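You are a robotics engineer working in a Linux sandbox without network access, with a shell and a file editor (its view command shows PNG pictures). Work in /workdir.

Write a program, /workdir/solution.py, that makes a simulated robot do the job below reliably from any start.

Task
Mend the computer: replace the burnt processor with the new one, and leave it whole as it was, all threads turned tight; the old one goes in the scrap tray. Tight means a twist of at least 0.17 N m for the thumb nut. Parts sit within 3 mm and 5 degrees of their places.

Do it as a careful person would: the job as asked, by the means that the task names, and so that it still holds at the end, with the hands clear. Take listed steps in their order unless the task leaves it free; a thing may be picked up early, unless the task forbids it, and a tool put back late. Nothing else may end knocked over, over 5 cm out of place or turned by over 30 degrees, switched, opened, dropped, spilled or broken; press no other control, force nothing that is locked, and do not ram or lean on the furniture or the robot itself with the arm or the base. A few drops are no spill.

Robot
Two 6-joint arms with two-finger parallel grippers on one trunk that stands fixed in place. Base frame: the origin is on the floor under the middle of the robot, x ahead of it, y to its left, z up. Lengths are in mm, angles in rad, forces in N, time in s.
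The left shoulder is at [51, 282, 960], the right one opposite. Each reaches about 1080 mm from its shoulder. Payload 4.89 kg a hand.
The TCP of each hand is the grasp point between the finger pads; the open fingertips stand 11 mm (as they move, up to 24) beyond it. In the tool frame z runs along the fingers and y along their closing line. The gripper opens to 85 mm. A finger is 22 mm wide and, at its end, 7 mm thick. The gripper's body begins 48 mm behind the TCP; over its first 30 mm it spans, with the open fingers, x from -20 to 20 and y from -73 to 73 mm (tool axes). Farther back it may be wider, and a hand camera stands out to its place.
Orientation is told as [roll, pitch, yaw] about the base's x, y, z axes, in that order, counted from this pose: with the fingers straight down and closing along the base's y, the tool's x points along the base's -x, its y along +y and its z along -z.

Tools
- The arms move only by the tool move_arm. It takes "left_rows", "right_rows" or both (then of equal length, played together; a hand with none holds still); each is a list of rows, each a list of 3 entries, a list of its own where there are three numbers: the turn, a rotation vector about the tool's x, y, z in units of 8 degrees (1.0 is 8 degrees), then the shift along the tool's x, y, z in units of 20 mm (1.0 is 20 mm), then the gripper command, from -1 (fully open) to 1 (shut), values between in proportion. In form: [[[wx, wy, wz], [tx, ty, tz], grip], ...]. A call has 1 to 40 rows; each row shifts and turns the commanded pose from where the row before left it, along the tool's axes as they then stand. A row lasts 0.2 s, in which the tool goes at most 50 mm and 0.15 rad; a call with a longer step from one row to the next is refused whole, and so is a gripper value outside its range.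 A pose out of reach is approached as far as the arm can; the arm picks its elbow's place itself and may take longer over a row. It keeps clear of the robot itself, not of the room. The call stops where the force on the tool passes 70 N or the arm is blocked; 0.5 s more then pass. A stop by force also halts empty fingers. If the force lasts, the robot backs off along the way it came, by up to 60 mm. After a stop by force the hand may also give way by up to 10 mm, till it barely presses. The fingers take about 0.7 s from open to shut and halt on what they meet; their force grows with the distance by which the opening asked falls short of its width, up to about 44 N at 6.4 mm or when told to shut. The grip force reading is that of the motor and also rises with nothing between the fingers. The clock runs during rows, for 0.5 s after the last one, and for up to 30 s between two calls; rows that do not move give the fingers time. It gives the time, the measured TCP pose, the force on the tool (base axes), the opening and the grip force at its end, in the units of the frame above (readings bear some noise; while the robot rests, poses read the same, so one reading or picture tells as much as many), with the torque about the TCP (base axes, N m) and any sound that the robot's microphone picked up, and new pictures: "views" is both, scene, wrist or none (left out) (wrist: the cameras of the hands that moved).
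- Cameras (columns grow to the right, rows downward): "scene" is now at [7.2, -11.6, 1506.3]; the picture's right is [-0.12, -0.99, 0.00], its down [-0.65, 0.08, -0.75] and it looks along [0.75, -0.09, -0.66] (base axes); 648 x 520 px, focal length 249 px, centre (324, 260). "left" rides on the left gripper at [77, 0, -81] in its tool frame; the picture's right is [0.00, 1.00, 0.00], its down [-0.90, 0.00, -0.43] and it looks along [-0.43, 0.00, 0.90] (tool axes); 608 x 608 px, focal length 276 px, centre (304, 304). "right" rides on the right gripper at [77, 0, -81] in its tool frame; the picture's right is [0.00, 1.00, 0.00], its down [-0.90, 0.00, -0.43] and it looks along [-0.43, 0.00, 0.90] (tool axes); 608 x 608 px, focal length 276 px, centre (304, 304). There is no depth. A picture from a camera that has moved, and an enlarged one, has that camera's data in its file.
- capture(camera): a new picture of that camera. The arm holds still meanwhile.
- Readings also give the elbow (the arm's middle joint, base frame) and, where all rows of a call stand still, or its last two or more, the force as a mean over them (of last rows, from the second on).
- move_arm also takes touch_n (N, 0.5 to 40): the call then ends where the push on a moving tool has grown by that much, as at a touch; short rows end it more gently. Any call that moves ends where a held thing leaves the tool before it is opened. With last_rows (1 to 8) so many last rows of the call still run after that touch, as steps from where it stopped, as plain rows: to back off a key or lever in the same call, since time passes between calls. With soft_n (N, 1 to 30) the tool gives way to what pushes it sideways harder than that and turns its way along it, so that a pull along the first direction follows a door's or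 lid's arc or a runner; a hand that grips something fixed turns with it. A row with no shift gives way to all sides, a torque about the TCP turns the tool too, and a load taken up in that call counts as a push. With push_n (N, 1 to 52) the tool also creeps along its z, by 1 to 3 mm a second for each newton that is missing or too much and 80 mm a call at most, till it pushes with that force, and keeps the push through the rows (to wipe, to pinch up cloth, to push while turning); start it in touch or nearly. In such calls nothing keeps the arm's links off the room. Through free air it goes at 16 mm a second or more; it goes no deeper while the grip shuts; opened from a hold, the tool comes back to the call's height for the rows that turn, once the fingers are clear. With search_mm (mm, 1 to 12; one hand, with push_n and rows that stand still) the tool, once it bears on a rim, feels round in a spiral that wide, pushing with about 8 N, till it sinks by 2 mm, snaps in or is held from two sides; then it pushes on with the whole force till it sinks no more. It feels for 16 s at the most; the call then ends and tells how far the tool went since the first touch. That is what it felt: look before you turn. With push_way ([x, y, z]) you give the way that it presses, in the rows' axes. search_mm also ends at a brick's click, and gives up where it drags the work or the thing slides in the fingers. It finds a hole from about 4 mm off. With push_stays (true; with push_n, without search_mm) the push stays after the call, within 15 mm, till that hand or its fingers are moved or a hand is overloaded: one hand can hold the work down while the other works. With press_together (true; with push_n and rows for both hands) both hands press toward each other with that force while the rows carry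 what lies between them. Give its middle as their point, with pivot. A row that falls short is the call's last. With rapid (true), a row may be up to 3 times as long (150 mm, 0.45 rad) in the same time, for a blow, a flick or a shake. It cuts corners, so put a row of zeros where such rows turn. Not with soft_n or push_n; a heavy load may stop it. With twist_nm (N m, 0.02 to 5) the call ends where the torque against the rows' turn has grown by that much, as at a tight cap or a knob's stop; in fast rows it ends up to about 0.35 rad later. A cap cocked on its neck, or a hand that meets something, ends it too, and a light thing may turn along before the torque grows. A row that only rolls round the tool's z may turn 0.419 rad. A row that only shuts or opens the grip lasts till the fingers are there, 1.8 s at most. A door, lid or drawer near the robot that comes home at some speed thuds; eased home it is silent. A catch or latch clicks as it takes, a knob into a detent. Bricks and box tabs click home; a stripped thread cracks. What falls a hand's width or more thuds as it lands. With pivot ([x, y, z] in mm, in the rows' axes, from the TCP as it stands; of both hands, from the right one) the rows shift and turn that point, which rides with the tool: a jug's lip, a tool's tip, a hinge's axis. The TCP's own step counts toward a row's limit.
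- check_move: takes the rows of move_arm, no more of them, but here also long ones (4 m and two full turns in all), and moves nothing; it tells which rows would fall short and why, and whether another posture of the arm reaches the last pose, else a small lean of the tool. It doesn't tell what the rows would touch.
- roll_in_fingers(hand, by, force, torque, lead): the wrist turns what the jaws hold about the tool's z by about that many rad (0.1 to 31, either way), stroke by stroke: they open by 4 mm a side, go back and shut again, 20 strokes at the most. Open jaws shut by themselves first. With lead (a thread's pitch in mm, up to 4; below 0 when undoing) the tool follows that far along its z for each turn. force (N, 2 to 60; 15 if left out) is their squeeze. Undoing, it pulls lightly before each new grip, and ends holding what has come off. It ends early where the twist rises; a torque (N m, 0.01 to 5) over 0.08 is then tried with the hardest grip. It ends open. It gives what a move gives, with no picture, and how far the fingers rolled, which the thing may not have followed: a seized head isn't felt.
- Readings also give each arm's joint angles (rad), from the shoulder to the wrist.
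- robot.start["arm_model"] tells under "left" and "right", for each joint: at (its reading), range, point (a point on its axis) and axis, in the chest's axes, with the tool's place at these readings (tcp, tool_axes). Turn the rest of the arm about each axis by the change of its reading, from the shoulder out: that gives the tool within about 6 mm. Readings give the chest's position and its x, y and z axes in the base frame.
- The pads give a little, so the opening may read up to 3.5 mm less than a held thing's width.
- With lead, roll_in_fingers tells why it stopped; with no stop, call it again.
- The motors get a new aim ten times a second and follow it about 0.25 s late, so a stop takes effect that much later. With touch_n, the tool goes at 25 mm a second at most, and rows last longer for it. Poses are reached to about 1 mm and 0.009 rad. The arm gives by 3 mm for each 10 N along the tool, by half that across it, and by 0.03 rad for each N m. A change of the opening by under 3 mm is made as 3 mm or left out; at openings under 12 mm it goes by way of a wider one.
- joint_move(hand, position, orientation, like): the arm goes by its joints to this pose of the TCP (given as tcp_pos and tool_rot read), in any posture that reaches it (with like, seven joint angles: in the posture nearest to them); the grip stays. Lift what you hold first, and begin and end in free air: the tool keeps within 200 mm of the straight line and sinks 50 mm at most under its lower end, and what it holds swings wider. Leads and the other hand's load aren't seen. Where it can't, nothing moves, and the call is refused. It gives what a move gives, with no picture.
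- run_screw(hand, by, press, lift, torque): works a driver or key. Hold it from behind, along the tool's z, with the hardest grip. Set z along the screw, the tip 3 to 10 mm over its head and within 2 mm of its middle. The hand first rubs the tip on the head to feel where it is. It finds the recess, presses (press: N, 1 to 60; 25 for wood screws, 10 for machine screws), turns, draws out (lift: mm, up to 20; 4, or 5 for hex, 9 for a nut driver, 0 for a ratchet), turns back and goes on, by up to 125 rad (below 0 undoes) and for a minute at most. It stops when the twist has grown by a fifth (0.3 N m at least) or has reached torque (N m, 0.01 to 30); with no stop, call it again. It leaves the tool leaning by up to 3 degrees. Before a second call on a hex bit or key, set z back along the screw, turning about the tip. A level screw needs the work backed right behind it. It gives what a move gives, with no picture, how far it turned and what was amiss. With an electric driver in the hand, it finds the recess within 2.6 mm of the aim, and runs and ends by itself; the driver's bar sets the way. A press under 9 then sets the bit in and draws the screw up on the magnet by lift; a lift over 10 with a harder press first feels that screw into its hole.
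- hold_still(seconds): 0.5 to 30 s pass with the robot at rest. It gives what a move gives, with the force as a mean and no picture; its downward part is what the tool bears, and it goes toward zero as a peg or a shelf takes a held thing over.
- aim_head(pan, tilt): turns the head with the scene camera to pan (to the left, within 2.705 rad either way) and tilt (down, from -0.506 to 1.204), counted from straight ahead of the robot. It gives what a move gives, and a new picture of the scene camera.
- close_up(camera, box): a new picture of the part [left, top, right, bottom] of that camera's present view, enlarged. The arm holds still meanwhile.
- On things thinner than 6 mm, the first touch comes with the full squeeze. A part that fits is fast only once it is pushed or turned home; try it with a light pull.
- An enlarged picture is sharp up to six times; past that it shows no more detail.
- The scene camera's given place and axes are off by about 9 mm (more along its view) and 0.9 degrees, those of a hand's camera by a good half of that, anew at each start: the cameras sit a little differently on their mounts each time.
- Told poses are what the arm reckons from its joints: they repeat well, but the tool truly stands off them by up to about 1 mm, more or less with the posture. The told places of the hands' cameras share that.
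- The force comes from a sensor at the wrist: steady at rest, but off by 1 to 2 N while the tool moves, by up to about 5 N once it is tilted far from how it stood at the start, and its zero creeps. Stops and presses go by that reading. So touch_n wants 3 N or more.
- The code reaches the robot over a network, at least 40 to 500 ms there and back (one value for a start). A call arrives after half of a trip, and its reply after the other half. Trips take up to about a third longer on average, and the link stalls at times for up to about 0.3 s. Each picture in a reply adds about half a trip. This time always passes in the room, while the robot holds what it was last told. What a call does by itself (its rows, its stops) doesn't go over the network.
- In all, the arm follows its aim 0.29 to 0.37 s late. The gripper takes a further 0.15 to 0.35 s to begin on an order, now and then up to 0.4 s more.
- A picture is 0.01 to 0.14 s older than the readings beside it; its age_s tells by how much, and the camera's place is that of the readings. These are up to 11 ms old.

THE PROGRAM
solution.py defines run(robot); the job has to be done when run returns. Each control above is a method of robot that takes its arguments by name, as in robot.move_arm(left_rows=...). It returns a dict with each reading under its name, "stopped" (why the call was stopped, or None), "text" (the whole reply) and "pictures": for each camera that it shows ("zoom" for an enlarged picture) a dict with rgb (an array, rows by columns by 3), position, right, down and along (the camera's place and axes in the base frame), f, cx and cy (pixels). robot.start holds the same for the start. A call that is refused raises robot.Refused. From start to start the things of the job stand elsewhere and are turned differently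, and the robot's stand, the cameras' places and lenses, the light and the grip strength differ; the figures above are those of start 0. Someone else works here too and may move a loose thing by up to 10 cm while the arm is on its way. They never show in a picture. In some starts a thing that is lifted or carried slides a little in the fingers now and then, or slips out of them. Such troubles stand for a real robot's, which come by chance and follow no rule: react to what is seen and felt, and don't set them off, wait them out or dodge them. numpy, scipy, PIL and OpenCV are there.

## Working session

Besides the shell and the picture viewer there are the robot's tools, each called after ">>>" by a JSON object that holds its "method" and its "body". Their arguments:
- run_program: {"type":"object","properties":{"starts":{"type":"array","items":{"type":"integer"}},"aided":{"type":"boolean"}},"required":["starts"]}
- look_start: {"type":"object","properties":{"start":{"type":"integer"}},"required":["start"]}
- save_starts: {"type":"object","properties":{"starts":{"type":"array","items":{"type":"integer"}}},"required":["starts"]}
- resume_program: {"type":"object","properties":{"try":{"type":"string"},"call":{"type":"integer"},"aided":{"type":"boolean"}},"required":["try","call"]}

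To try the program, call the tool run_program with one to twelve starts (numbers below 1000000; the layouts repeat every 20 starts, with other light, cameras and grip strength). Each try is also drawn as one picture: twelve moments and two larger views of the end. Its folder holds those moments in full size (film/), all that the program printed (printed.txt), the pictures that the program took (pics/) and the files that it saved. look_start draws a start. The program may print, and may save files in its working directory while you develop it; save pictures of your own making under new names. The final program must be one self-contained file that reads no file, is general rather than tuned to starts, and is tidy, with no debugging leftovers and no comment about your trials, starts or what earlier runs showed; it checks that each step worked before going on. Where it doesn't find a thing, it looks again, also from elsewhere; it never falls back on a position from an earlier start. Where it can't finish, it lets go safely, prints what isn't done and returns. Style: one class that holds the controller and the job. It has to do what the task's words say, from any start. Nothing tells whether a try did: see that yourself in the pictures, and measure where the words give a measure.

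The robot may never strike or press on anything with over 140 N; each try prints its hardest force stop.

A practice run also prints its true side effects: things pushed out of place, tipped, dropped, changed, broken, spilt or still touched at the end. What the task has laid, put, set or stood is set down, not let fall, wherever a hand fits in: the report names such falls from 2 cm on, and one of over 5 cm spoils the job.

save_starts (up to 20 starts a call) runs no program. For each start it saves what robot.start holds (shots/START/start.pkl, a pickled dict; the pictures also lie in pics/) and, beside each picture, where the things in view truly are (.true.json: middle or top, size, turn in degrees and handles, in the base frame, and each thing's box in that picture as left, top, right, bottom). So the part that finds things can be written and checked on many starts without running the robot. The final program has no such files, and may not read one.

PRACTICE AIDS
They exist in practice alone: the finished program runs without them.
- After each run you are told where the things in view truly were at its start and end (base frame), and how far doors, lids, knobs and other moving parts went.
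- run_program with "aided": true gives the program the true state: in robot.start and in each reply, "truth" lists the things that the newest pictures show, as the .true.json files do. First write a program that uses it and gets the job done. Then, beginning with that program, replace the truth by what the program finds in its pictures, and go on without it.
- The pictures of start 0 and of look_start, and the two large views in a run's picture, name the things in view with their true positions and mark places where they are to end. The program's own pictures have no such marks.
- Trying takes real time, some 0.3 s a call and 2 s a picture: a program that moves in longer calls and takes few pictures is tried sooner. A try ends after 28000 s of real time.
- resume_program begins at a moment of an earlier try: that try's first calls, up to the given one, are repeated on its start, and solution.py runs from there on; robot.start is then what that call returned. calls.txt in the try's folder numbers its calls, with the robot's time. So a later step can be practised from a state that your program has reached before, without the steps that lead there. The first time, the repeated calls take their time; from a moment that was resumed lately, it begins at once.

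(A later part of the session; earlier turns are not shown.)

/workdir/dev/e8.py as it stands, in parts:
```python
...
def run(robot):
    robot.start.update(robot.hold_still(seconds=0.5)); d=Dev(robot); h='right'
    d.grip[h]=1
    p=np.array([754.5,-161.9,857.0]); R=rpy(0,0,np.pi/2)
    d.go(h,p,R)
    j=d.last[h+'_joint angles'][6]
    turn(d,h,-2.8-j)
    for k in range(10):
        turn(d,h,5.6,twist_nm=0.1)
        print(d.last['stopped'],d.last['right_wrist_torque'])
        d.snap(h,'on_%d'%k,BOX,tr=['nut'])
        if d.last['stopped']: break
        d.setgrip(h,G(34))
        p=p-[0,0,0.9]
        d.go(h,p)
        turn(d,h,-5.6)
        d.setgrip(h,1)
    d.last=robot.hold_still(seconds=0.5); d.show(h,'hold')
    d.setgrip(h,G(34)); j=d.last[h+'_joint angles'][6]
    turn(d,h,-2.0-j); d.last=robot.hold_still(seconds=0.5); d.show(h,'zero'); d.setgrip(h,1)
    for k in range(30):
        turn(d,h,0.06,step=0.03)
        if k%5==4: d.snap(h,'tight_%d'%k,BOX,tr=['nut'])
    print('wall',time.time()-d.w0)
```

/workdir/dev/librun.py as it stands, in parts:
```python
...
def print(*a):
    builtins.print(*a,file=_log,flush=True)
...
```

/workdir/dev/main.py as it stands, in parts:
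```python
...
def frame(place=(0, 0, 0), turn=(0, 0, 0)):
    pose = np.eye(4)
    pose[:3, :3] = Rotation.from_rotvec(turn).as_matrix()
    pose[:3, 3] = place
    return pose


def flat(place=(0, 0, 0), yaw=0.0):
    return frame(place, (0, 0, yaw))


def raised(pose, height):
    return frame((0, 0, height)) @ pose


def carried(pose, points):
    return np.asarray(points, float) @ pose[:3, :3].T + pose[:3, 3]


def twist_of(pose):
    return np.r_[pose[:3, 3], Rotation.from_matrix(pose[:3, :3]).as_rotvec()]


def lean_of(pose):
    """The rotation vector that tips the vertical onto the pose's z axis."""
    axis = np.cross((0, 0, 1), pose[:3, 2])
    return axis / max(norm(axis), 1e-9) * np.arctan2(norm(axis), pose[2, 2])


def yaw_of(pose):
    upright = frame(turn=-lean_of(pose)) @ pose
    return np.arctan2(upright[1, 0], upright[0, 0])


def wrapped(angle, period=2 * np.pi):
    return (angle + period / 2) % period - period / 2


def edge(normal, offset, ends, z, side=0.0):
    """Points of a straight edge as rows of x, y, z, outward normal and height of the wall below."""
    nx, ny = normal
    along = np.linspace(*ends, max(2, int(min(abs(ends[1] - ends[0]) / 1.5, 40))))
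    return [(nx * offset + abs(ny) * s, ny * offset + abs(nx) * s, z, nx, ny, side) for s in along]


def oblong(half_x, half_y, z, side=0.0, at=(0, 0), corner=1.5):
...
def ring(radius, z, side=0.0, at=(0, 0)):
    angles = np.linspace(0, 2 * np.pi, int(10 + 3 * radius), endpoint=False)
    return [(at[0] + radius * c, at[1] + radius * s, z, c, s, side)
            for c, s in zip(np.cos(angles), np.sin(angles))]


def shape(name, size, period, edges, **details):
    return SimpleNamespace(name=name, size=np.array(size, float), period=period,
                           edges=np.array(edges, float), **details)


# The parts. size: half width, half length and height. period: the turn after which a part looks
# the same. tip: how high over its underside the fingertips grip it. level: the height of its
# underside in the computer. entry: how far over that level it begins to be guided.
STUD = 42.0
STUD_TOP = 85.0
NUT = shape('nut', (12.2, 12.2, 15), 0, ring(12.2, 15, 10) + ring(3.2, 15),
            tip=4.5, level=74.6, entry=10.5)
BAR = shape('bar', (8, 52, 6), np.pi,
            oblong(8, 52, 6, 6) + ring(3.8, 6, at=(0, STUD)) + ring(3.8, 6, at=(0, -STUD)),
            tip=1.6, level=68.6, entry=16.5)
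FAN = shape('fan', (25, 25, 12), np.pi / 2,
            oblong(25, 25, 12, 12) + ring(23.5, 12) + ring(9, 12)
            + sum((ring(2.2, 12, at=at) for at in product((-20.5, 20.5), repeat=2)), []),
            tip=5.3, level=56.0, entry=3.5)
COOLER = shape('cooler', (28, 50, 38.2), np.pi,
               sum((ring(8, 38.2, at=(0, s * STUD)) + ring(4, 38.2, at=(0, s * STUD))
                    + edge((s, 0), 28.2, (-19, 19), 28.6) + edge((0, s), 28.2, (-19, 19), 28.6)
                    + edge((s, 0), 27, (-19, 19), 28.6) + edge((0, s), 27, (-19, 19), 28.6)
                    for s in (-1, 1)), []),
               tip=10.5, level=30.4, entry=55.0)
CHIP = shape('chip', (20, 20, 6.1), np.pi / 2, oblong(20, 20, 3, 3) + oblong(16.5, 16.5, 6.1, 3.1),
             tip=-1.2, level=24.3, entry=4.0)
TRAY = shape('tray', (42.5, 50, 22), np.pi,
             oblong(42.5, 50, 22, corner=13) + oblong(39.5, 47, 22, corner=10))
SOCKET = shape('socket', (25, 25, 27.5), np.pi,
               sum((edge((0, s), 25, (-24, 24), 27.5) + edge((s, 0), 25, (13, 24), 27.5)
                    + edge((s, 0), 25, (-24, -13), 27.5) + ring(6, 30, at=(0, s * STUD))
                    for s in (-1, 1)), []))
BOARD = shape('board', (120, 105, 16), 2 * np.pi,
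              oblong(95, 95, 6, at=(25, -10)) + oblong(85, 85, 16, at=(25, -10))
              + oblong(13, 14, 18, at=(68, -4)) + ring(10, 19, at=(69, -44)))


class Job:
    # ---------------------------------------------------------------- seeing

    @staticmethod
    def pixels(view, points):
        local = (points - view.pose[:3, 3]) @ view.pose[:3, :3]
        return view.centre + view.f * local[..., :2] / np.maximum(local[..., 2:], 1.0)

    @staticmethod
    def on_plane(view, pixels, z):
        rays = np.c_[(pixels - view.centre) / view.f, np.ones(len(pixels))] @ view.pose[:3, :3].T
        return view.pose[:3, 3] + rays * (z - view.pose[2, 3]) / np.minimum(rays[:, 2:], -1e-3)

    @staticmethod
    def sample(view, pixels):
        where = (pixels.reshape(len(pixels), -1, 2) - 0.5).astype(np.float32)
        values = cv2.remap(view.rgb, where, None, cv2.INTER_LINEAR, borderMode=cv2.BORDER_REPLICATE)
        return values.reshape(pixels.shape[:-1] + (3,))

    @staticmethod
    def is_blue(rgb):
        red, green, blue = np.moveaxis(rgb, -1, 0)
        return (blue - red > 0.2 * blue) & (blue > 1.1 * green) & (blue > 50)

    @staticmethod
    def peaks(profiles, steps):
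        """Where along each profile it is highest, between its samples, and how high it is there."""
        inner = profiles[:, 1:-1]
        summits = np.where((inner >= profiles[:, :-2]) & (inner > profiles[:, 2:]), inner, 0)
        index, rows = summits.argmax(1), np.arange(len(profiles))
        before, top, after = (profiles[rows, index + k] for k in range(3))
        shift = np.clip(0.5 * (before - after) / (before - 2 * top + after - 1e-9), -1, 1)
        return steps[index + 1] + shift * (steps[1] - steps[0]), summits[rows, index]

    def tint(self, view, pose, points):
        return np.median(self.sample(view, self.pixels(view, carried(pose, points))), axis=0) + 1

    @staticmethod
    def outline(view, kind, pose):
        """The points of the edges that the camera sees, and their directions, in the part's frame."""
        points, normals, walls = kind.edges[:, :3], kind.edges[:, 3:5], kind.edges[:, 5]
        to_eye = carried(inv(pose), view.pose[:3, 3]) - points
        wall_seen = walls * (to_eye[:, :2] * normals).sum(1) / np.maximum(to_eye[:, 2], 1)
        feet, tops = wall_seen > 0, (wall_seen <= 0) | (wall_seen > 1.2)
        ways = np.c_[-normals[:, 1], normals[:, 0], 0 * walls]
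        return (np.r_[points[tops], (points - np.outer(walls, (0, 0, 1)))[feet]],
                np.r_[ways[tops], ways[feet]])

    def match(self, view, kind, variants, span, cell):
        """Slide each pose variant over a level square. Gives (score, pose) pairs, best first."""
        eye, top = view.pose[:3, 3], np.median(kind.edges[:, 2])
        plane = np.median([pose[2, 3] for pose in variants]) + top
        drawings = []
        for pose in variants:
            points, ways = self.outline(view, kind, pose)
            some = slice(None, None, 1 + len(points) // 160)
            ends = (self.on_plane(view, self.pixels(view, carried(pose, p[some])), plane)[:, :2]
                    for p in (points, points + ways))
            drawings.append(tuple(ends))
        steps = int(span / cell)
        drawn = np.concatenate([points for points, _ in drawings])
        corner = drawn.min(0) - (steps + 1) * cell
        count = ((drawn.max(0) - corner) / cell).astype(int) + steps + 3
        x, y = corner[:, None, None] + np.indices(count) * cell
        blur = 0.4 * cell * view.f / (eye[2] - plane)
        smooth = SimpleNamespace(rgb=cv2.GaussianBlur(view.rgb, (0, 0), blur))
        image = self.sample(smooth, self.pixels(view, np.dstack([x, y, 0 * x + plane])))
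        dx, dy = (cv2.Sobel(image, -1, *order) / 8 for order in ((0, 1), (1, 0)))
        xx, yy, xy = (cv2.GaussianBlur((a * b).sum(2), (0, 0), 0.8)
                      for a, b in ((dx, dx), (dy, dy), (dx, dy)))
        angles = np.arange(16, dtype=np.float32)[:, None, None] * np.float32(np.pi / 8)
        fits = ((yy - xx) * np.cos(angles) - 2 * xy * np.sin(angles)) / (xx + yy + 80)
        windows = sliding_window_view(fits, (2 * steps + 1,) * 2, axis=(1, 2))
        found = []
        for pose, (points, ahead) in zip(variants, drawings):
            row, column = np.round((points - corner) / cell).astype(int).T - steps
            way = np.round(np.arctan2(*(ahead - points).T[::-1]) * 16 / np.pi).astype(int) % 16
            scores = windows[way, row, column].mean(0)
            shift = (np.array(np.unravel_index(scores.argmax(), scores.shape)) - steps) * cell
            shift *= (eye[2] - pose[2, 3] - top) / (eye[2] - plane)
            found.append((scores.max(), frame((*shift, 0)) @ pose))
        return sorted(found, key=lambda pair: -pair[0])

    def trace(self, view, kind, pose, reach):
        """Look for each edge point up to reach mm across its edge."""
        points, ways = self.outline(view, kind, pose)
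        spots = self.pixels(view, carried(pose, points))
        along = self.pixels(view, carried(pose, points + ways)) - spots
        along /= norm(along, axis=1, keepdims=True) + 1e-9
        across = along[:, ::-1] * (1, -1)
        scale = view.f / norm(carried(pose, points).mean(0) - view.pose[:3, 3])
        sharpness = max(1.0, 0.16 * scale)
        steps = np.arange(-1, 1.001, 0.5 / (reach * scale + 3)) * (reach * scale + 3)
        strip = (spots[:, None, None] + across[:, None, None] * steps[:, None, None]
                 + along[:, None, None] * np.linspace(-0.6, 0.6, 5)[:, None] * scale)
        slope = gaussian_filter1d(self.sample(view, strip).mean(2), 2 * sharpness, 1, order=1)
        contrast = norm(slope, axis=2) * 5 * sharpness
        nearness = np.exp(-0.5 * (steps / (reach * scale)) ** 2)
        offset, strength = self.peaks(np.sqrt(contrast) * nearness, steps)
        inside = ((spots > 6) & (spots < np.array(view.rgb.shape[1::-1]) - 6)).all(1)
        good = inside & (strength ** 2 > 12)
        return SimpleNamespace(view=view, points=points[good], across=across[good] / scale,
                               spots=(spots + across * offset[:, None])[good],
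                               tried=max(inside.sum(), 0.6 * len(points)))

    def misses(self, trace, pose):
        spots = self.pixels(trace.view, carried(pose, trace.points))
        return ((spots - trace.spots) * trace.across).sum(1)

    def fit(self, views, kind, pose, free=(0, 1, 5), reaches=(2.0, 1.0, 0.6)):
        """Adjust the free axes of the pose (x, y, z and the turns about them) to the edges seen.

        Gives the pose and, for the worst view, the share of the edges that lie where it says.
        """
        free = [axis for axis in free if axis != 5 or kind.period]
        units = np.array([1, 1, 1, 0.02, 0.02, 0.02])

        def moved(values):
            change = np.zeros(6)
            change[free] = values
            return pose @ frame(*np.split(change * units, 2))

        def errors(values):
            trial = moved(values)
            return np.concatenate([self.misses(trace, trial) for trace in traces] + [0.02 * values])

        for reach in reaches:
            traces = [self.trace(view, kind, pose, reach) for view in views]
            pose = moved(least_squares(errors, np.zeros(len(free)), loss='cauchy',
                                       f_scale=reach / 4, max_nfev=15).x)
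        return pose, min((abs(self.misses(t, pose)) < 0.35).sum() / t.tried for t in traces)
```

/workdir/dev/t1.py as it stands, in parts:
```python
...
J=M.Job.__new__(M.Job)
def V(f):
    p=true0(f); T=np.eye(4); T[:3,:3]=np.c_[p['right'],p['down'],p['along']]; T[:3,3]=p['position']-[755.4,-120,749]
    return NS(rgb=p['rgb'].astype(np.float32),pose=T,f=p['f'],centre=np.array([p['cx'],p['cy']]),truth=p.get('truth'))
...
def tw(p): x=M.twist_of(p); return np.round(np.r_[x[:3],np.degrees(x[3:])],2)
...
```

View /tmp/m.png

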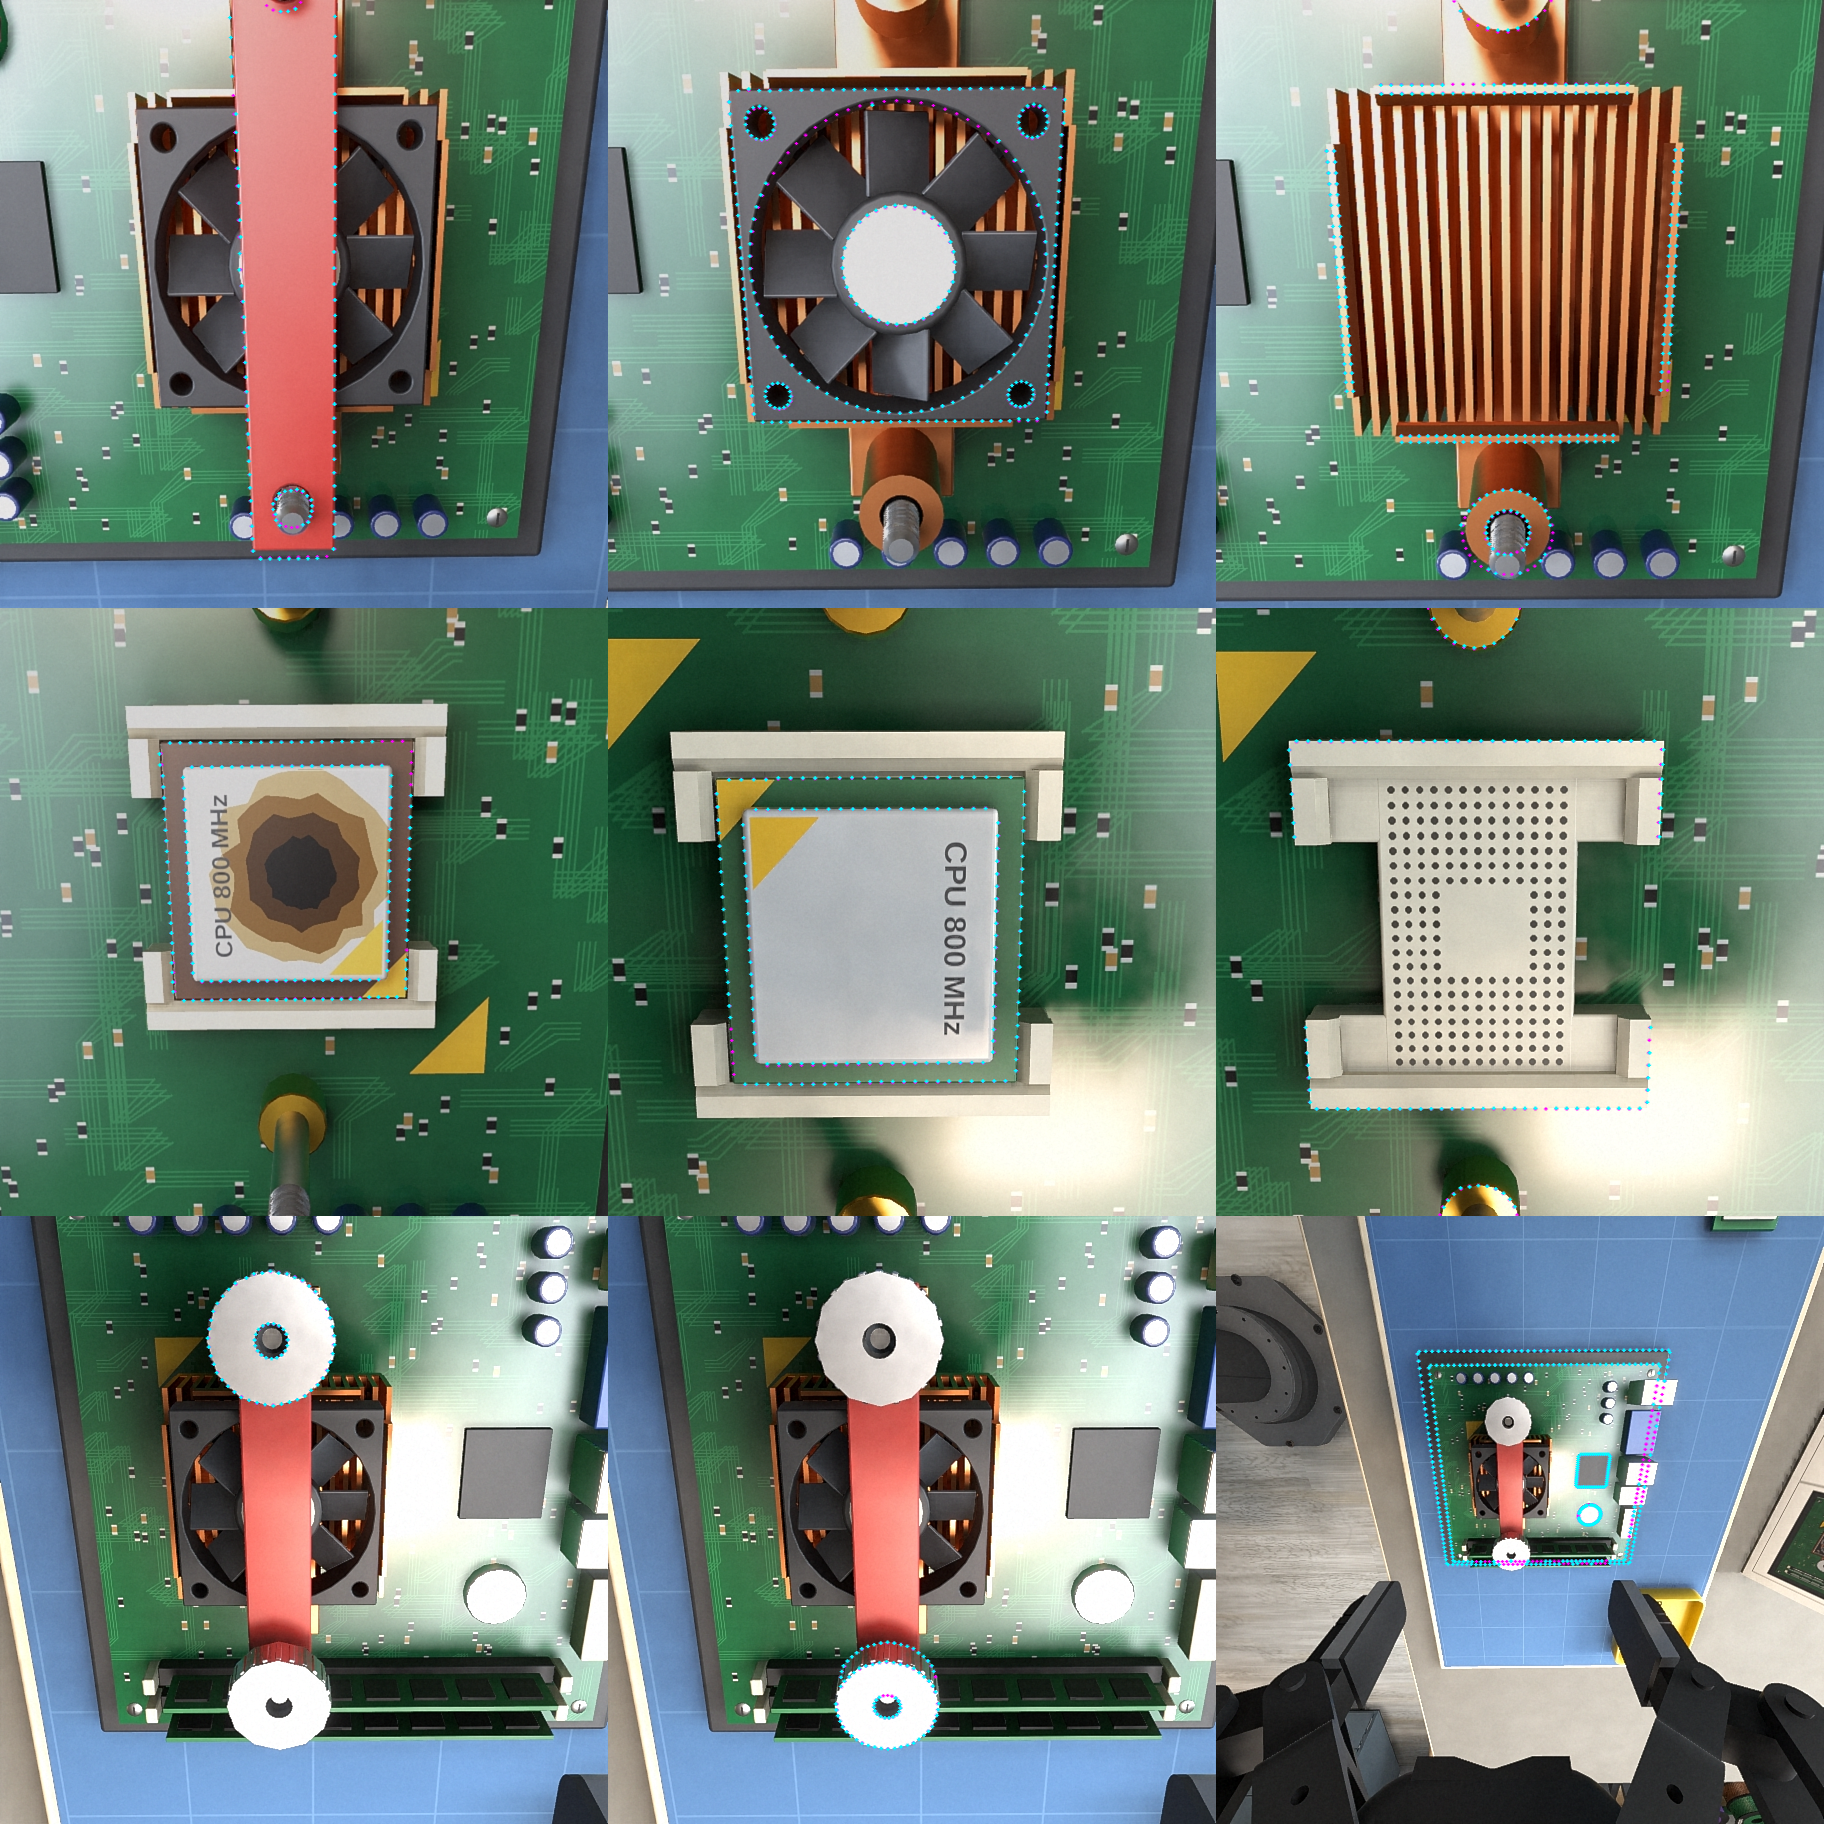

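```bash
cd /workdir; cat > dev/dims.py <<'E'
from itertools import product
def mk(name,p):
    if name=='nut': e=M.ring(p['R'],15,p['side'])+M.ring(p['r'],15)
    if name=='bar': e=M.oblong(p['hx'],p['hy'],6,p['side'])+M.ring(p['r'],6,at=(0,42))+M.ring(p['r'],6,at=(0,-42))
    if name=='fan': e=M.oblong(p['h'],p['h'],12,p['side'])+M.ring(p['R'],12)+M.ring(p['hub'],p['zh'])+sum((M.ring(p['r'],12,at=at) for at in product((-p['a'],p['a']),repeat=2)),[])
    if name=='cooler': e=sum((M.ring(p['R'],38.2,at=(0,s*42))+M.ring(p['r'],38.2,at=(0,s*42))+M.edge((s,0),p['o'],(-19,19),p['z'])+M.edge((0,s),p['o'],(-19,19),p['z'])+M.edge((s,0),p['i'],(-19,19),p['z'])+M.edge((0,s),p['i'],(-19,19),p['z']) for s in(-1,1)),[])
    if name=='chip': e=M.oblong(p['h'],p['h'],p['z'],p['side'])+M.oblong(p['l'],p['l'],6.1,p['ls'])
    if name=='socket': e=sum((M.edge((0,s),p['hy'],(-24,24),27.5)+M.edge((s,0),p['hx'],(13,24),27.5)+M.edge((s,0),p['hx'],(-24,-13),27.5)+M.ring(p['r'],p['z'],at=(0,s*42)) for s in(-1,1)),[])
    return np.array(e,float)
def tune(kind,p,groups,free=(0,1,2,5)):
    import copy
    keys=list(p); x0=np.array([p[k] for k in keys]); k=copy.copy(kind)
    poses=[g[1] for g in groups]; x=x0.copy(); n0=len(mk(kind.name,p))
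    for it,reach in enumerate((2,1.5,1,.6,.6,.6)):
        k.edges=mk(kind.name,dict(zip(keys,x))); base=k.edges.copy(); D=[]
        for i in range(len(x)):
            y=x.copy(); y[i]+=1e-4; e=mk(kind.name,dict(zip(keys,y)))
            D.append((e-base)/1e-4 if e.shape==base.shape else 0*base)
        D=np.array(D); tr=[]
        for gi,g in enumerate(groups):
            for v in g[0]:
                t=J.trace(v,k,poses[gi],reach)
                dxy=np.linalg.norm(t.points[:,None,:2]-base[None,:,:2],axis=2); idx=dxy.argmin(1)
                foot=abs(t.points[:,2]-base[idx,2])>0.01
                d=D[:,idx,:3].copy(); d[:,foot,2]-=D[:,idx,5][:,foot]
                tr.append((gi,t,d))
        fr=[g[2] if len(g)>2 else free for g in groups]; off=np.cumsum([len(x)]+[len(f) for f in fr])
        def P(z,gi):
            c=np.zeros(6); c[list(fr[gi])]=z[off[gi]:off[gi+1]]; return poses[gi]@M.frame(c[:3],c[3:]*.02)
        def res(z):
            Ps=[P(z,i) for i in range(len(groups))]
            return np.concatenate([((J.pixels(t.view,M.carried(Ps[gi],t.points+np.tensordot(z[:len(x)],d,1)))-t.spots)*t.across).sum(1) for gi,t,d in tr]+[.05*z])
        z=least_squares(res,np.zeros(off[-1]),loss='cauchy',f_scale=reach/4,max_nfev=12).x
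        poses=[P(z,i) for i in range(len(groups))]; x=x+z[:len(x)]
    k.edges=mk(kind.name,dict(zip(keys,x)))
    print(kind.name,dict(zip(keys,np.round(x,2).tolist())),'mad %.3f'%np.median(abs(res(z))))
    return k,poses
E
cat > dev/t2.py <<'E'
exec(open('/workdir/dev/t1.py').read().split("if __name__")[0]); exec(open('/workdir/dev/dims.py').read())
np.set_printoptions(suppress=True)
r6='runs/006_start0/';r9='runs/009_start0/';r7='runs/007_start0/'
def grp(k,fs,name,free=(0,1,2,5),near=None):
    vs=[V(f) for f in fs]
    T=[t for t in vs[0].truth if name in t['name']]
    if near: T=sorted(T,key=lambda t:np.linalg.norm(np.array(t['centre'][:2])-near))
    t=T[0]; pos=[t['centre'][0]-755.4,t['centre'][1]+120,t['foot_top_z'][0]-749]
    m=J.match(vs[0],k,[M.flat(pos,a) for a in np.arange(-.06,.061,.02)],3,0.4)
    return vs,m[0][1],free
A=range(6)
def show(k,poses,groups):
    for p,g in zip(poses,groups):
        print('  ',tw(p),'| single free:',[ (tw(np.linalg.inv(p)@q).tolist(),round(float(s),2)) for q,s in (J.fit([v],k,p,A) for v in g[0])])
for k,p,gs in [
 (M.BAR,dict(hx=8,hy=51,side=6,r=3.8),[([r6+'bar_a',r6+'bar_b'],),([r6+'bar_held'],A),([r6+'bar_down'],),([r9+'bar_hover'],A)]),
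 (M.FAN,dict(h=25,side=12,R=23.6,hub=9,zh=12,r=2.2,a=20.5),[([r6+'fan_a',r6+'fan_b'],),([r6+'fan_held'],A),([r6+'fan_down'],),([r9+'fan_hover'],A)]),
 (M.COOLER,dict(R=7.2,r=3.7,o=28.2,i=27,z=29),[([r6+'cooler_a',r6+'cooler_b'],),([r6+'cooler_held'],A),([r6+'cooler_down'],),([r9+'cooler_hover'],A)]),
 (M.CHIP,dict(h=20,z=3,side=3,l=16.2,ls=3),[([r9+'newin_a',r9+'newin_b'],),([r9+'new_hover'],),([r9+'new_grip'],A),([r9+'new_over'],A)]),
 (M.CHIP,dict(h=20,z=3,side=3,l=16.2,ls=3),[([r6+'cpu_a',r6+'cpu_b'],),([r9+'old_held'],A),([r9+'old_down'],),]),
 ]:
    nm={'bar':'bar','fan':'fan','cooler':'copper','chip':'new' if 'new' in gs[0][0][0] else 'burnt'}[k.name]
    groups=[grp(k,g[0],nm,*g[1:]) for g in gs]
    k2,poses=tune(k,p,groups); show(k2,poses,groups)
groups=[([V(r9+'sock_a'),V(r9+'sock_b')],M.flat()),([V(r6+'cpu_a'),V(r6+'cpu_b')],M.flat())]
k2,poses=tune(M.SOCKET,dict(hx=25,hy=25,r=6,z=30),groups); show(k2,poses,groups)
tv=[V(r7+'top_left'),V(r7+'top_right')]
groups=[(tv,M.flat((-.4,42,75))),(tv,M.flat((-.4,-42,75))),grp(M.NUT,[r9+'nut_hover'],'nut',A,[755,-162])]
k2,poses=tune(M.NUT,dict(R=12.2,r=3.2,side=10),groups); show(k2,poses,groups)
E
python3 dev/t2.py
```

```text
bar {'hx': 7.81, 'hy': 51.72, 'side': 0.0, 'r': 3.69} mad 0.049
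   [ 0.26  0.46 69.55  0.    0.    0.03] | single free: [([1.88, -4.42, 9.54, 1.62, -21.19, -0.26], 0.85), ([0.21, -0.37, -1.3, 0.06, 0.63, -0.02], 0.9)]
   [ 1.64 -0.63 97.08 -0.69  0.7  -0.01] | single free: [([-0.01, -0.01, 0.02, -0.02, 0.02, 0.0], 0.95)]
   [  85.84 -190.6    -0.11    0.      0.     -0.15] | single free: [([0.01, -0.29, 0.54, -0.49, -0.37, -0.02], 1.0)]
   [-0.26  0.8  91.14 -0.66  0.33  0.31] | single free: [([-0.0, -0.01, 0.02, -0.02, -0.01, -0.0], 0.97)]
fan {'h': 25.25, 'side': 11.95, 'R': 23.93, 'hub': 9.13, 'zh': 11.58, 'r': 2.12, 'a': 20.81} mad 0.054
   [ 0.4  -0.1  53.91  0.    0.    0.03] | single free: [([0.04, -0.07, -0.12, 0.2, -0.69, -0.03], 1.0), ([0.33, 0.15, -0.43, -0.37, -0.66, -0.06], 0.97)]
   [ 0.27 -1.29 94.62 -0.07 -0.11  0.09] | single free: [([-0.0, -0.01, -0.01, -0.01, 0.0, -0.0], 0.95)]
   [-34.13 158.92  -1.48   0.     0.     0.05] | single free: [([-0.02, 0.11, 0.11, 0.15, 0.15, -0.05], 0.99)]
   [-0.12 -0.42 61.78 -0.01  0.06  0.12] | single free: [([0.0, 0.02, 0.02, 0.02, 0.03, -0.03], 0.91)]
cooler {'R': 7.53, 'r': 3.85, 'o': 27.0, 'i': 27.0, 'z': 30.97} mad 0.055
   [ 0.26  0.06 29.66  0.    0.   -0.03] | single free: [([-0.03, 0.37, -0.27, 0.59, 0.06, 0.07], 0.98), ([-0.33, -0.02, 0.22, 0.11, 0.58, 0.01], 0.98)]
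   [ 0.21  0.49 95.84  0.52  0.1  -0.03] | single free: [([0.01, -0.02, 0.02, -0.01, -0.01, -0.01], 0.99)]
   [ -49.36 -190.69    1.      0.      0.     -0.16] | single free: [([0.42, -0.2, 0.07, -0.4, -1.11, 0.0], 0.96)]
   [ 0.26 -0.5  89.39  0.6   0.    0.1 ] | single free: [([0.01, -0.02, 0.02, -0.01, -0.01, -0.01], 0.97)]
chip {'h': 20.11, 'z': 2.58, 'side': 3.1, 'l': 16.49, 'ls': 0.63} mad 0.045
   [ 0.61 -0.28 22.67  0.    0.    0.09] | single free: [([-0.05, 0.04, -0.28, -0.48, 0.61, -0.1], 0.97), ([-0.17, 0.11, 0.75, 1.46, 0.55, 0.16], 0.88)]
   [150.2  168.76   6.31   0.     0.     0.09] | single free: [([-0.03, 0.43, 0.37, 1.23, 0.6, -0.24], 0.99)]
   [150.75 168.48   6.42  -0.01  -2.26   0.01] | single free: [([0.0, 0.02, 0.03, 0.02, 0.05, -0.03], 0.96)]
   [ 1.45 -0.66 31.96  0.37 -2.13 -0.07] | single free: [([-0.01, -0.04, -0.04, -0.03, 0.01, -0.0], 0.88)]
chip {'h': 20.27, 'z': 2.66, 'side': 2.92, 'l': 16.41, 'ls': 0.34} mad 0.060
   [ 0.14 -0.04 23.56  0.    0.   -0.05] | single free: [([0.11, -0.04, 0.02, -0.3, -1.54, 0.0], 1.0), ([-0.04, -0.01, -0.08, -0.37, 1.03, -0.06], 0.99)]
   [ 0.1   0.88 99.95 -0.8  -0.68  0.23] | single free: [([0.01, 0.06, -0.08, 0.1, 0.02, 0.01], 0.89)]
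   [ 166.92 -190.16    2.95    0.      0.     -0.04] | single free: [([0.01, -0.0, 0.02, 0.05, -0.06, -0.0], 0.99)]
socket {'hx': 25.14, 'hy': 25.14, 'r': 5.85, 'z': 30.32} mad 0.041
   [ 0.18  0.1  -0.79  0.    0.    0.07] | single free: [([-0.01, 0.06, 0.19, -0.09, 0.2, -0.07], 0.98), ([0.0, -0.15, 0.22, -0.18, -0.25, 0.02], 0.95)]
   [ 0.14  0.01 -0.41  0.    0.    0.  ] | single free: [([0.04, 0.15, -0.09, 0.32, -0.17, -0.01], 0.97), ([0.19, 0.04, -0.13, 0.12, -0.31, -0.0], 0.96)]
nut {'R': 12.29, 'r': 3.24, 'side': 9.92} mad 0.048
   [-0.35 41.72 75.44  0.    0.    1.63] | single free: [([0.28, -0.42, -0.11, -1.72, -1.02, 0.02], 1.0), ([0.04, -0.2, 0.14, -0.55, -0.27, -0.0], 0.98)]
   [ -0.39 -41.9   75.31   0.     0.    -0.22] | single free: [([-0.04, 0.15, 0.16, 0.16, 0.06, -0.0], 0.98), ([0.24, -0.41, 0.69, -1.44, -0.86, 0.01], 1.0)]
   [  0.27 -41.37  89.06  -0.19  -1.02   0.35] | single free: [([-0.0, 0.05, -0.06, 0.05, 0.02, 0.0], 0.9)]
```

```bash
cd /workdir; python3 - <<'E'
s=open('dev/main.py').read()
a=s.index("# The parts."); b=s.index("class Job:")
consts='''# The parts. size: half width, half length and height. period: the turn after which a part looks
# the same. tip: how high over its underside the fingertips grip it. level: the height of its
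# underside in the computer. entry: how far over that level it begins to be guided.
STUD = 42.0
STUD_TOP = 85.0
NUT = shape('nut', (12.2, 12.2, 15), 0, ring(12.29, 15, 10) + ring(3.24, 15),
            tip=4.5, level=74.8, entry=10.5)
BAR = shape('bar', (8, 52, 6), np.pi,
            oblong(7.85, 51.7, 6, 5) + ring(3.7, 6, at=(0, STUD)) + ring(3.7, 6, at=(0, -STUD)),
            tip=1.6, level=68.8, entry=16.5)
FAN = shape('fan', (25, 25, 12), np.pi / 2,
            oblong(25, 25, 12, 12) + ring(23.7, 12) + ring(9.05, 11.7)
            + sum((ring(2.1, 12, at=at) for at in product((-20.6, 20.6), repeat=2)), []),
            tip=5.8, level=55.6, entry=5.0)
COOLER = shape('cooler', (28, 50, 38.2), np.pi,
               sum((ring(7.5, 38.2, at=(0, s * STUD)) + ring(3.85, 38.2, at=(0, s * STUD))
                    + edge((s, 0), 27, (-19, 19), 30.6) + edge((0, s), 27, (-19, 19), 30.6)
                    for s in (-1, 1)), []),
               tip=10.5, level=30.0, entry=55.0)
CHIP = shape('chip', (20, 20, 6.1), np.pi / 2, oblong(20, 20, 2.7, 2.7) + oblong(16.4, 16.4, 6.1),
             tip=-1.2, level=24.0, entry=4.0)
TRAY = shape('tray', (42.5, 50, 22), np.pi,
             oblong(42.5, 50, 22, corner=13) + oblong(39.5, 47, 22, corner=10))
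SOCKET = shape('socket', (25, 48, 27.5), np.pi,
               sum((edge((0, s), 25.1, (-24, 24), 27.2) + edge((s, 0), 25.1, (13, 24), 27.2)
                    + edge((s, 0), 25.1, (-24, -13), 27.2) + ring(5.85, 30, at=(0, s * STUD))
                    for s in (-1, 1)), []))
BOARD = shape('board', (120, 105, 16), 2 * np.pi,
              oblong(95, 95, 6.4, at=(25, -10)) + oblong(85, 85, 16.4, at=(25, -10))
              + oblong(13, 14, 18.4, at=(68, -4)) + ring(10, 19.4, at=(69, -44)))

# What stands up from the mainboard, whose frame lies under the socket: middle, half size, top.
BOARD_BLOCKS = (((25, -10), (95, 95), 17), ((25, -78), (76, 11), 47), ((100, 5), (11, 70), 48),
                ((-12, 66), (29, 5), 30), ((72, 49), (5, 16), 30),
                ((0, STUD), (4, 4), STUD_TOP), ((0, -STUD), (4, 4), STUD_TOP))
MAT = np.array([155.0, 270.0])    # half size of the blue field
GRID = 50                         # spacing of the lines printed on it
TRAY_FLOOR = 4.0
PITCH = 1.0                       # of the studs' thread
TIGHT = 0.17                      # N m that the task asks of a nut
TWIST = 0.28                      # N m that it is given
TRIES = 8

SIDES = {'left': 1, 'right': -1}
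TOOL_AXES = np.array([-1, 1, -1])    # signs that take a hand's axes to its tool's
WRIST_RANGE = 2.8
ALL_AXES, LEVEL_AXES = range(6), (0, 1, 5)


'''
init='''class Job:
    """The controller of both arms, and the repair done with it."""

    def __init__(self, robot):
        self.robot = robot
        self.state = robot.start
        self.hand = 'right'
        self.aim = {hand: self.told(hand) for hand in SIDES}
        self.opening = dict.fromkeys(SIDES, 85.0)
        self.base = {hand: np.eye(4) for hand in SIDES}
        self.mount = {hand: inv(self.aim[hand]) @ self.view_of(robot.start['pictures'][hand]).pose
                      for hand in SIDES}
        self.load, self.hold = None, None
        self.overviews, self.stands = [], []
        self.things = [SimpleNamespace(name=name, kind=kind, pose=None, view=None, home=None)
                       for name, kind in (('mainboard', BOARD), ('scrap tray', TRAY),
                                          ('new processor', CHIP), ('burnt processor', CHIP),
                                          ('cooler', COOLER), ('fan', FAN), ('clamp bar', BAR),
                                          ('first nut', NUT), ('second nut', NUT))]
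        (self.board, self.tray, self.new, self.burnt, self.cooler, self.fan, self.bar,
         *self.nuts) = self.things
        self.seat = np.eye(4)

    # ---------------------------------------------------------------- moving

    def told(self, hand):
        """The hand's pose in the base frame, as its arm reckons it."""
        turn = Rotation.from_euler('xyz', self.state[hand + '_tool_rot']).as_rotvec()
        return frame(self.state[hand + '_tcp_pos'], turn)

    def where(self):
        return self.base[self.hand] @ self.told(self.hand)

    def aimed(self):
        return self.base[self.hand] @ self.aim[self.hand]

    def posture(self, hand, pose):
        """The mm of reach left at a pose, and how far the last joint is from its middle."""
        told = inv(self.base[hand]) @ pose
        wrist = carried(told, (0, 0, 242)) - (60, 420 * SIDES[hand], 960)
        heading = (np.arctan2(wrist[1], wrist[0])
                   + SIDES[hand] * np.arcsin(133.3 / max(norm(wrist[:2]), 134)))
        across = np.array([-np.sin(heading), np.cos(heading), 0])
        outward = np.cross(across, told[:3, 2])
        stretch = wrist - across * (wrist @ across) - 99.7 * outward / norm(outward)
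        return 817 - norm(stretch), wrapped(yaw_of(told) - heading)

    def spare(self, hand, pose):
        """How well a hand reaches a pose and the air over it, in mm; below zero it does not."""
        reach, winding = self.posture(hand, raised(pose, 45))
        return min(reach - 2, 400 * (WRIST_RANGE + 0.1 - abs(winding)))

    def wound(self, hand, pose, winding):
        return pose @ flat(yaw=winding - self.posture(hand, pose)[1])

    def row(self, step=np.zeros(6)):
        shift, turn = step[:3] * TOOL_AXES / 20, step[3:] * TOOL_AXES / np.radians(8)
        return [turn.tolist(), shift.tolist(), 1 - 2 * self.opening[self.hand] / 85]

    def play(self, rows, **limits):
        """Run rows; gives why they were stopped, or ''. Notes a load that has left the fingers."""
        self.state = self.robot.move_arm(**{self.hand + '_rows': rows}, **limits)
        stop = self.state['stopped'] or ('out of reach' * ('out of reach' in self.state['text']))
        if self.load and ('left the tool' in stop or self.gap() < 2 * self.load.kind.size[0] - 6):
            print('The', self.load.name, 'has slipped out of the fingers.')
            self.let_go()
        return stop

    def follow(self, path, **limits):
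        hand = self.hand
        path = [inv(self.base[hand]) @ pose for pose in path]
        for first in range(0, len(path), 40):
            poses = [self.aim[hand]] + path[first:first + 40]
            stop = self.play([self.row(twist_of(inv(a) @ b)) for a, b in zip(poses, poses[1:])],
                             **limits)
            self.aim[hand] = self.told(hand) if stop else poses[-1]
            if "row's line" in stop:
                way = (poses[-1] - poses[0])[:3, 3]
                share = (self.told(hand) - poses[0])[:3, 3] @ way / (way @ way)
                self.aim[hand] = frame(share * way) @ poses[0]
            if stop:
                return stop
        return ''

    def between(self, start, goal, step):
        """Poses on the straight way, with the wrist turning the way that its range allows."""
        turn = yaw_of(goal) - yaw_of(start)
        winding = self.posture(self.hand, goal)[1] - self.posture(self.hand, start)[1]
        turn = winding + wrapped(turn - winding)
        shift, tipping = (goal - start)[:3, 3], lean_of(goal) - lean_of(start)
        count = int(max(norm(shift) / step, np.hypot(turn, norm(tipping)) / 0.14)) + 1
        return [frame(start[:3, 3] + share * shift, lean_of(start) + share * tipping)
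                @ flat(yaw=yaw_of(start) + share * turn) for share in np.linspace(0, 1, count + 1)]

    def line(self, goal, step=30, **limits):
        return self.follow(self.between(self.aimed(), goal, step)[1:], **limits)

    def settle(self, goal):
        """Come down to a pose in free air, taking out the arm's standing error on the way."""
        for height in (4, 0):
            self.aim[self.hand] = self.told(self.hand)
            self.line(raised(goal, height), 6)

    def lower(self, goal, force=4.0):
        """Go gently down till the goal or a touch; gives the height left."""
        for _ in range(2):
            before = self.where()[2, 3]
            stop = self.line(goal, 2.5, touch_n=force)
            left = self.where()[2, 3] - goal[2, 3]
            if not stop or left < 5 or before - self.where()[2, 3] < 2:
                break
        return left

    def roll(self, angle, **limits):
        count = int(abs(angle) / 0.4) + 1
        start = self.aim[self.hand]
        stop = self.play([self.row(np.r_[np.zeros(5), angle / count])] * count, **limits)
        self.aim[self.hand] = self.told(self.hand) if stop else start @ flat(yaw=angle)
        return stop

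    def wind(self, winding, **limits):
        return self.roll(winding - self.posture(self.hand, self.aimed())[1], **limits)

    def fingers(self, opening):
        self.opening[self.hand] = min(opening, 85.0)
        self.play([self.row()])

    def gap(self):
        return self.state[self.hand + '_opening']

    @staticmethod
    def fingertips(opening):
        """How far the fingertips stand beyond the TCP."""
        return np.interp(opening, (0, 24, 40, 56, 70, 85), (24.7, 24.5, 23.4, 20.4, 16.7, 11.1))

    def hand_points(self, opening):
        """Points on the underside of the fingers, the gripper's body and the camera."""
        half, tip = opening / 2, -self.fingertips(opening)
        quarter = ((11, half, tip), (11, half + 7, tip), (11, half + 13, tip + 20),
                   (18, half + 30, tip + 45), (30, 73, 48), (30, 36, 48), (30, 0, 48))
        return np.array([(sx * x, sy * y, z) for x, y, z in quarter for sx in (-1, 1) for sy in (-1, 1)]
                        + [(x, y, 58) for x in (-60, -97) for y in (-20, 20)])

    @staticmethod
    def underside(kind):
        return np.array(list(product(*(np.linspace(-h, h, 2 + int(h / 12)) for h in kind.size[:2]), [0])))

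    def distances(self, points, but=None):
        """For each obstacle and point: the level distance between them, and the height over it."""
        boxes = [(flat((0, 0, 0)), (0, 0), 0)] + [(pose, (20, 20), 9) for pose in self.stands]
        for thing in self.things:
            if thing.pose is None or thing is but or thing is self.load:
                continue
            if thing is self.board:
                boxes += [(thing.pose @ flat((*at, 0)), half, top) for at, half, top in BOARD_BLOCKS]
            else:
                top = carried(thing.pose, self.underside(thing.kind))[:, 2].max() + thing.kind.size[2]
                boxes.append((flat(thing.pose[:3, 3], yaw_of(thing.pose)), thing.kind.size[:2], top))
        level = [norm(np.maximum(abs(carried(inv(pose), points)[..., :2]) - half, 0), axis=-1)
                 for pose, half, _ in boxes]
        return np.array(level), np.array([points[..., 2] - top for _, _, top in boxes])

    def room(self, points, but):
        return np.maximum(*self.distances(points, but)).min()

    def lift_needed(self, poses, floor):
        """How much higher each pose has to be for the hand and its load to pass over everything."""
        points = self.hand_points(self.gap())
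        if self.load:
            points = np.r_[points, carried(self.hold, self.underside(self.load.kind))]
        points = np.array([carried(pose, points) for pose in poses])
        level, over = self.distances(points)
        lack = np.where(level < 20, 12 - over, 0).max((0, 2))
        return np.maximum(np.maximum(lack, floor - points[..., 2].min(1)), 0)

    def travel(self, goal):
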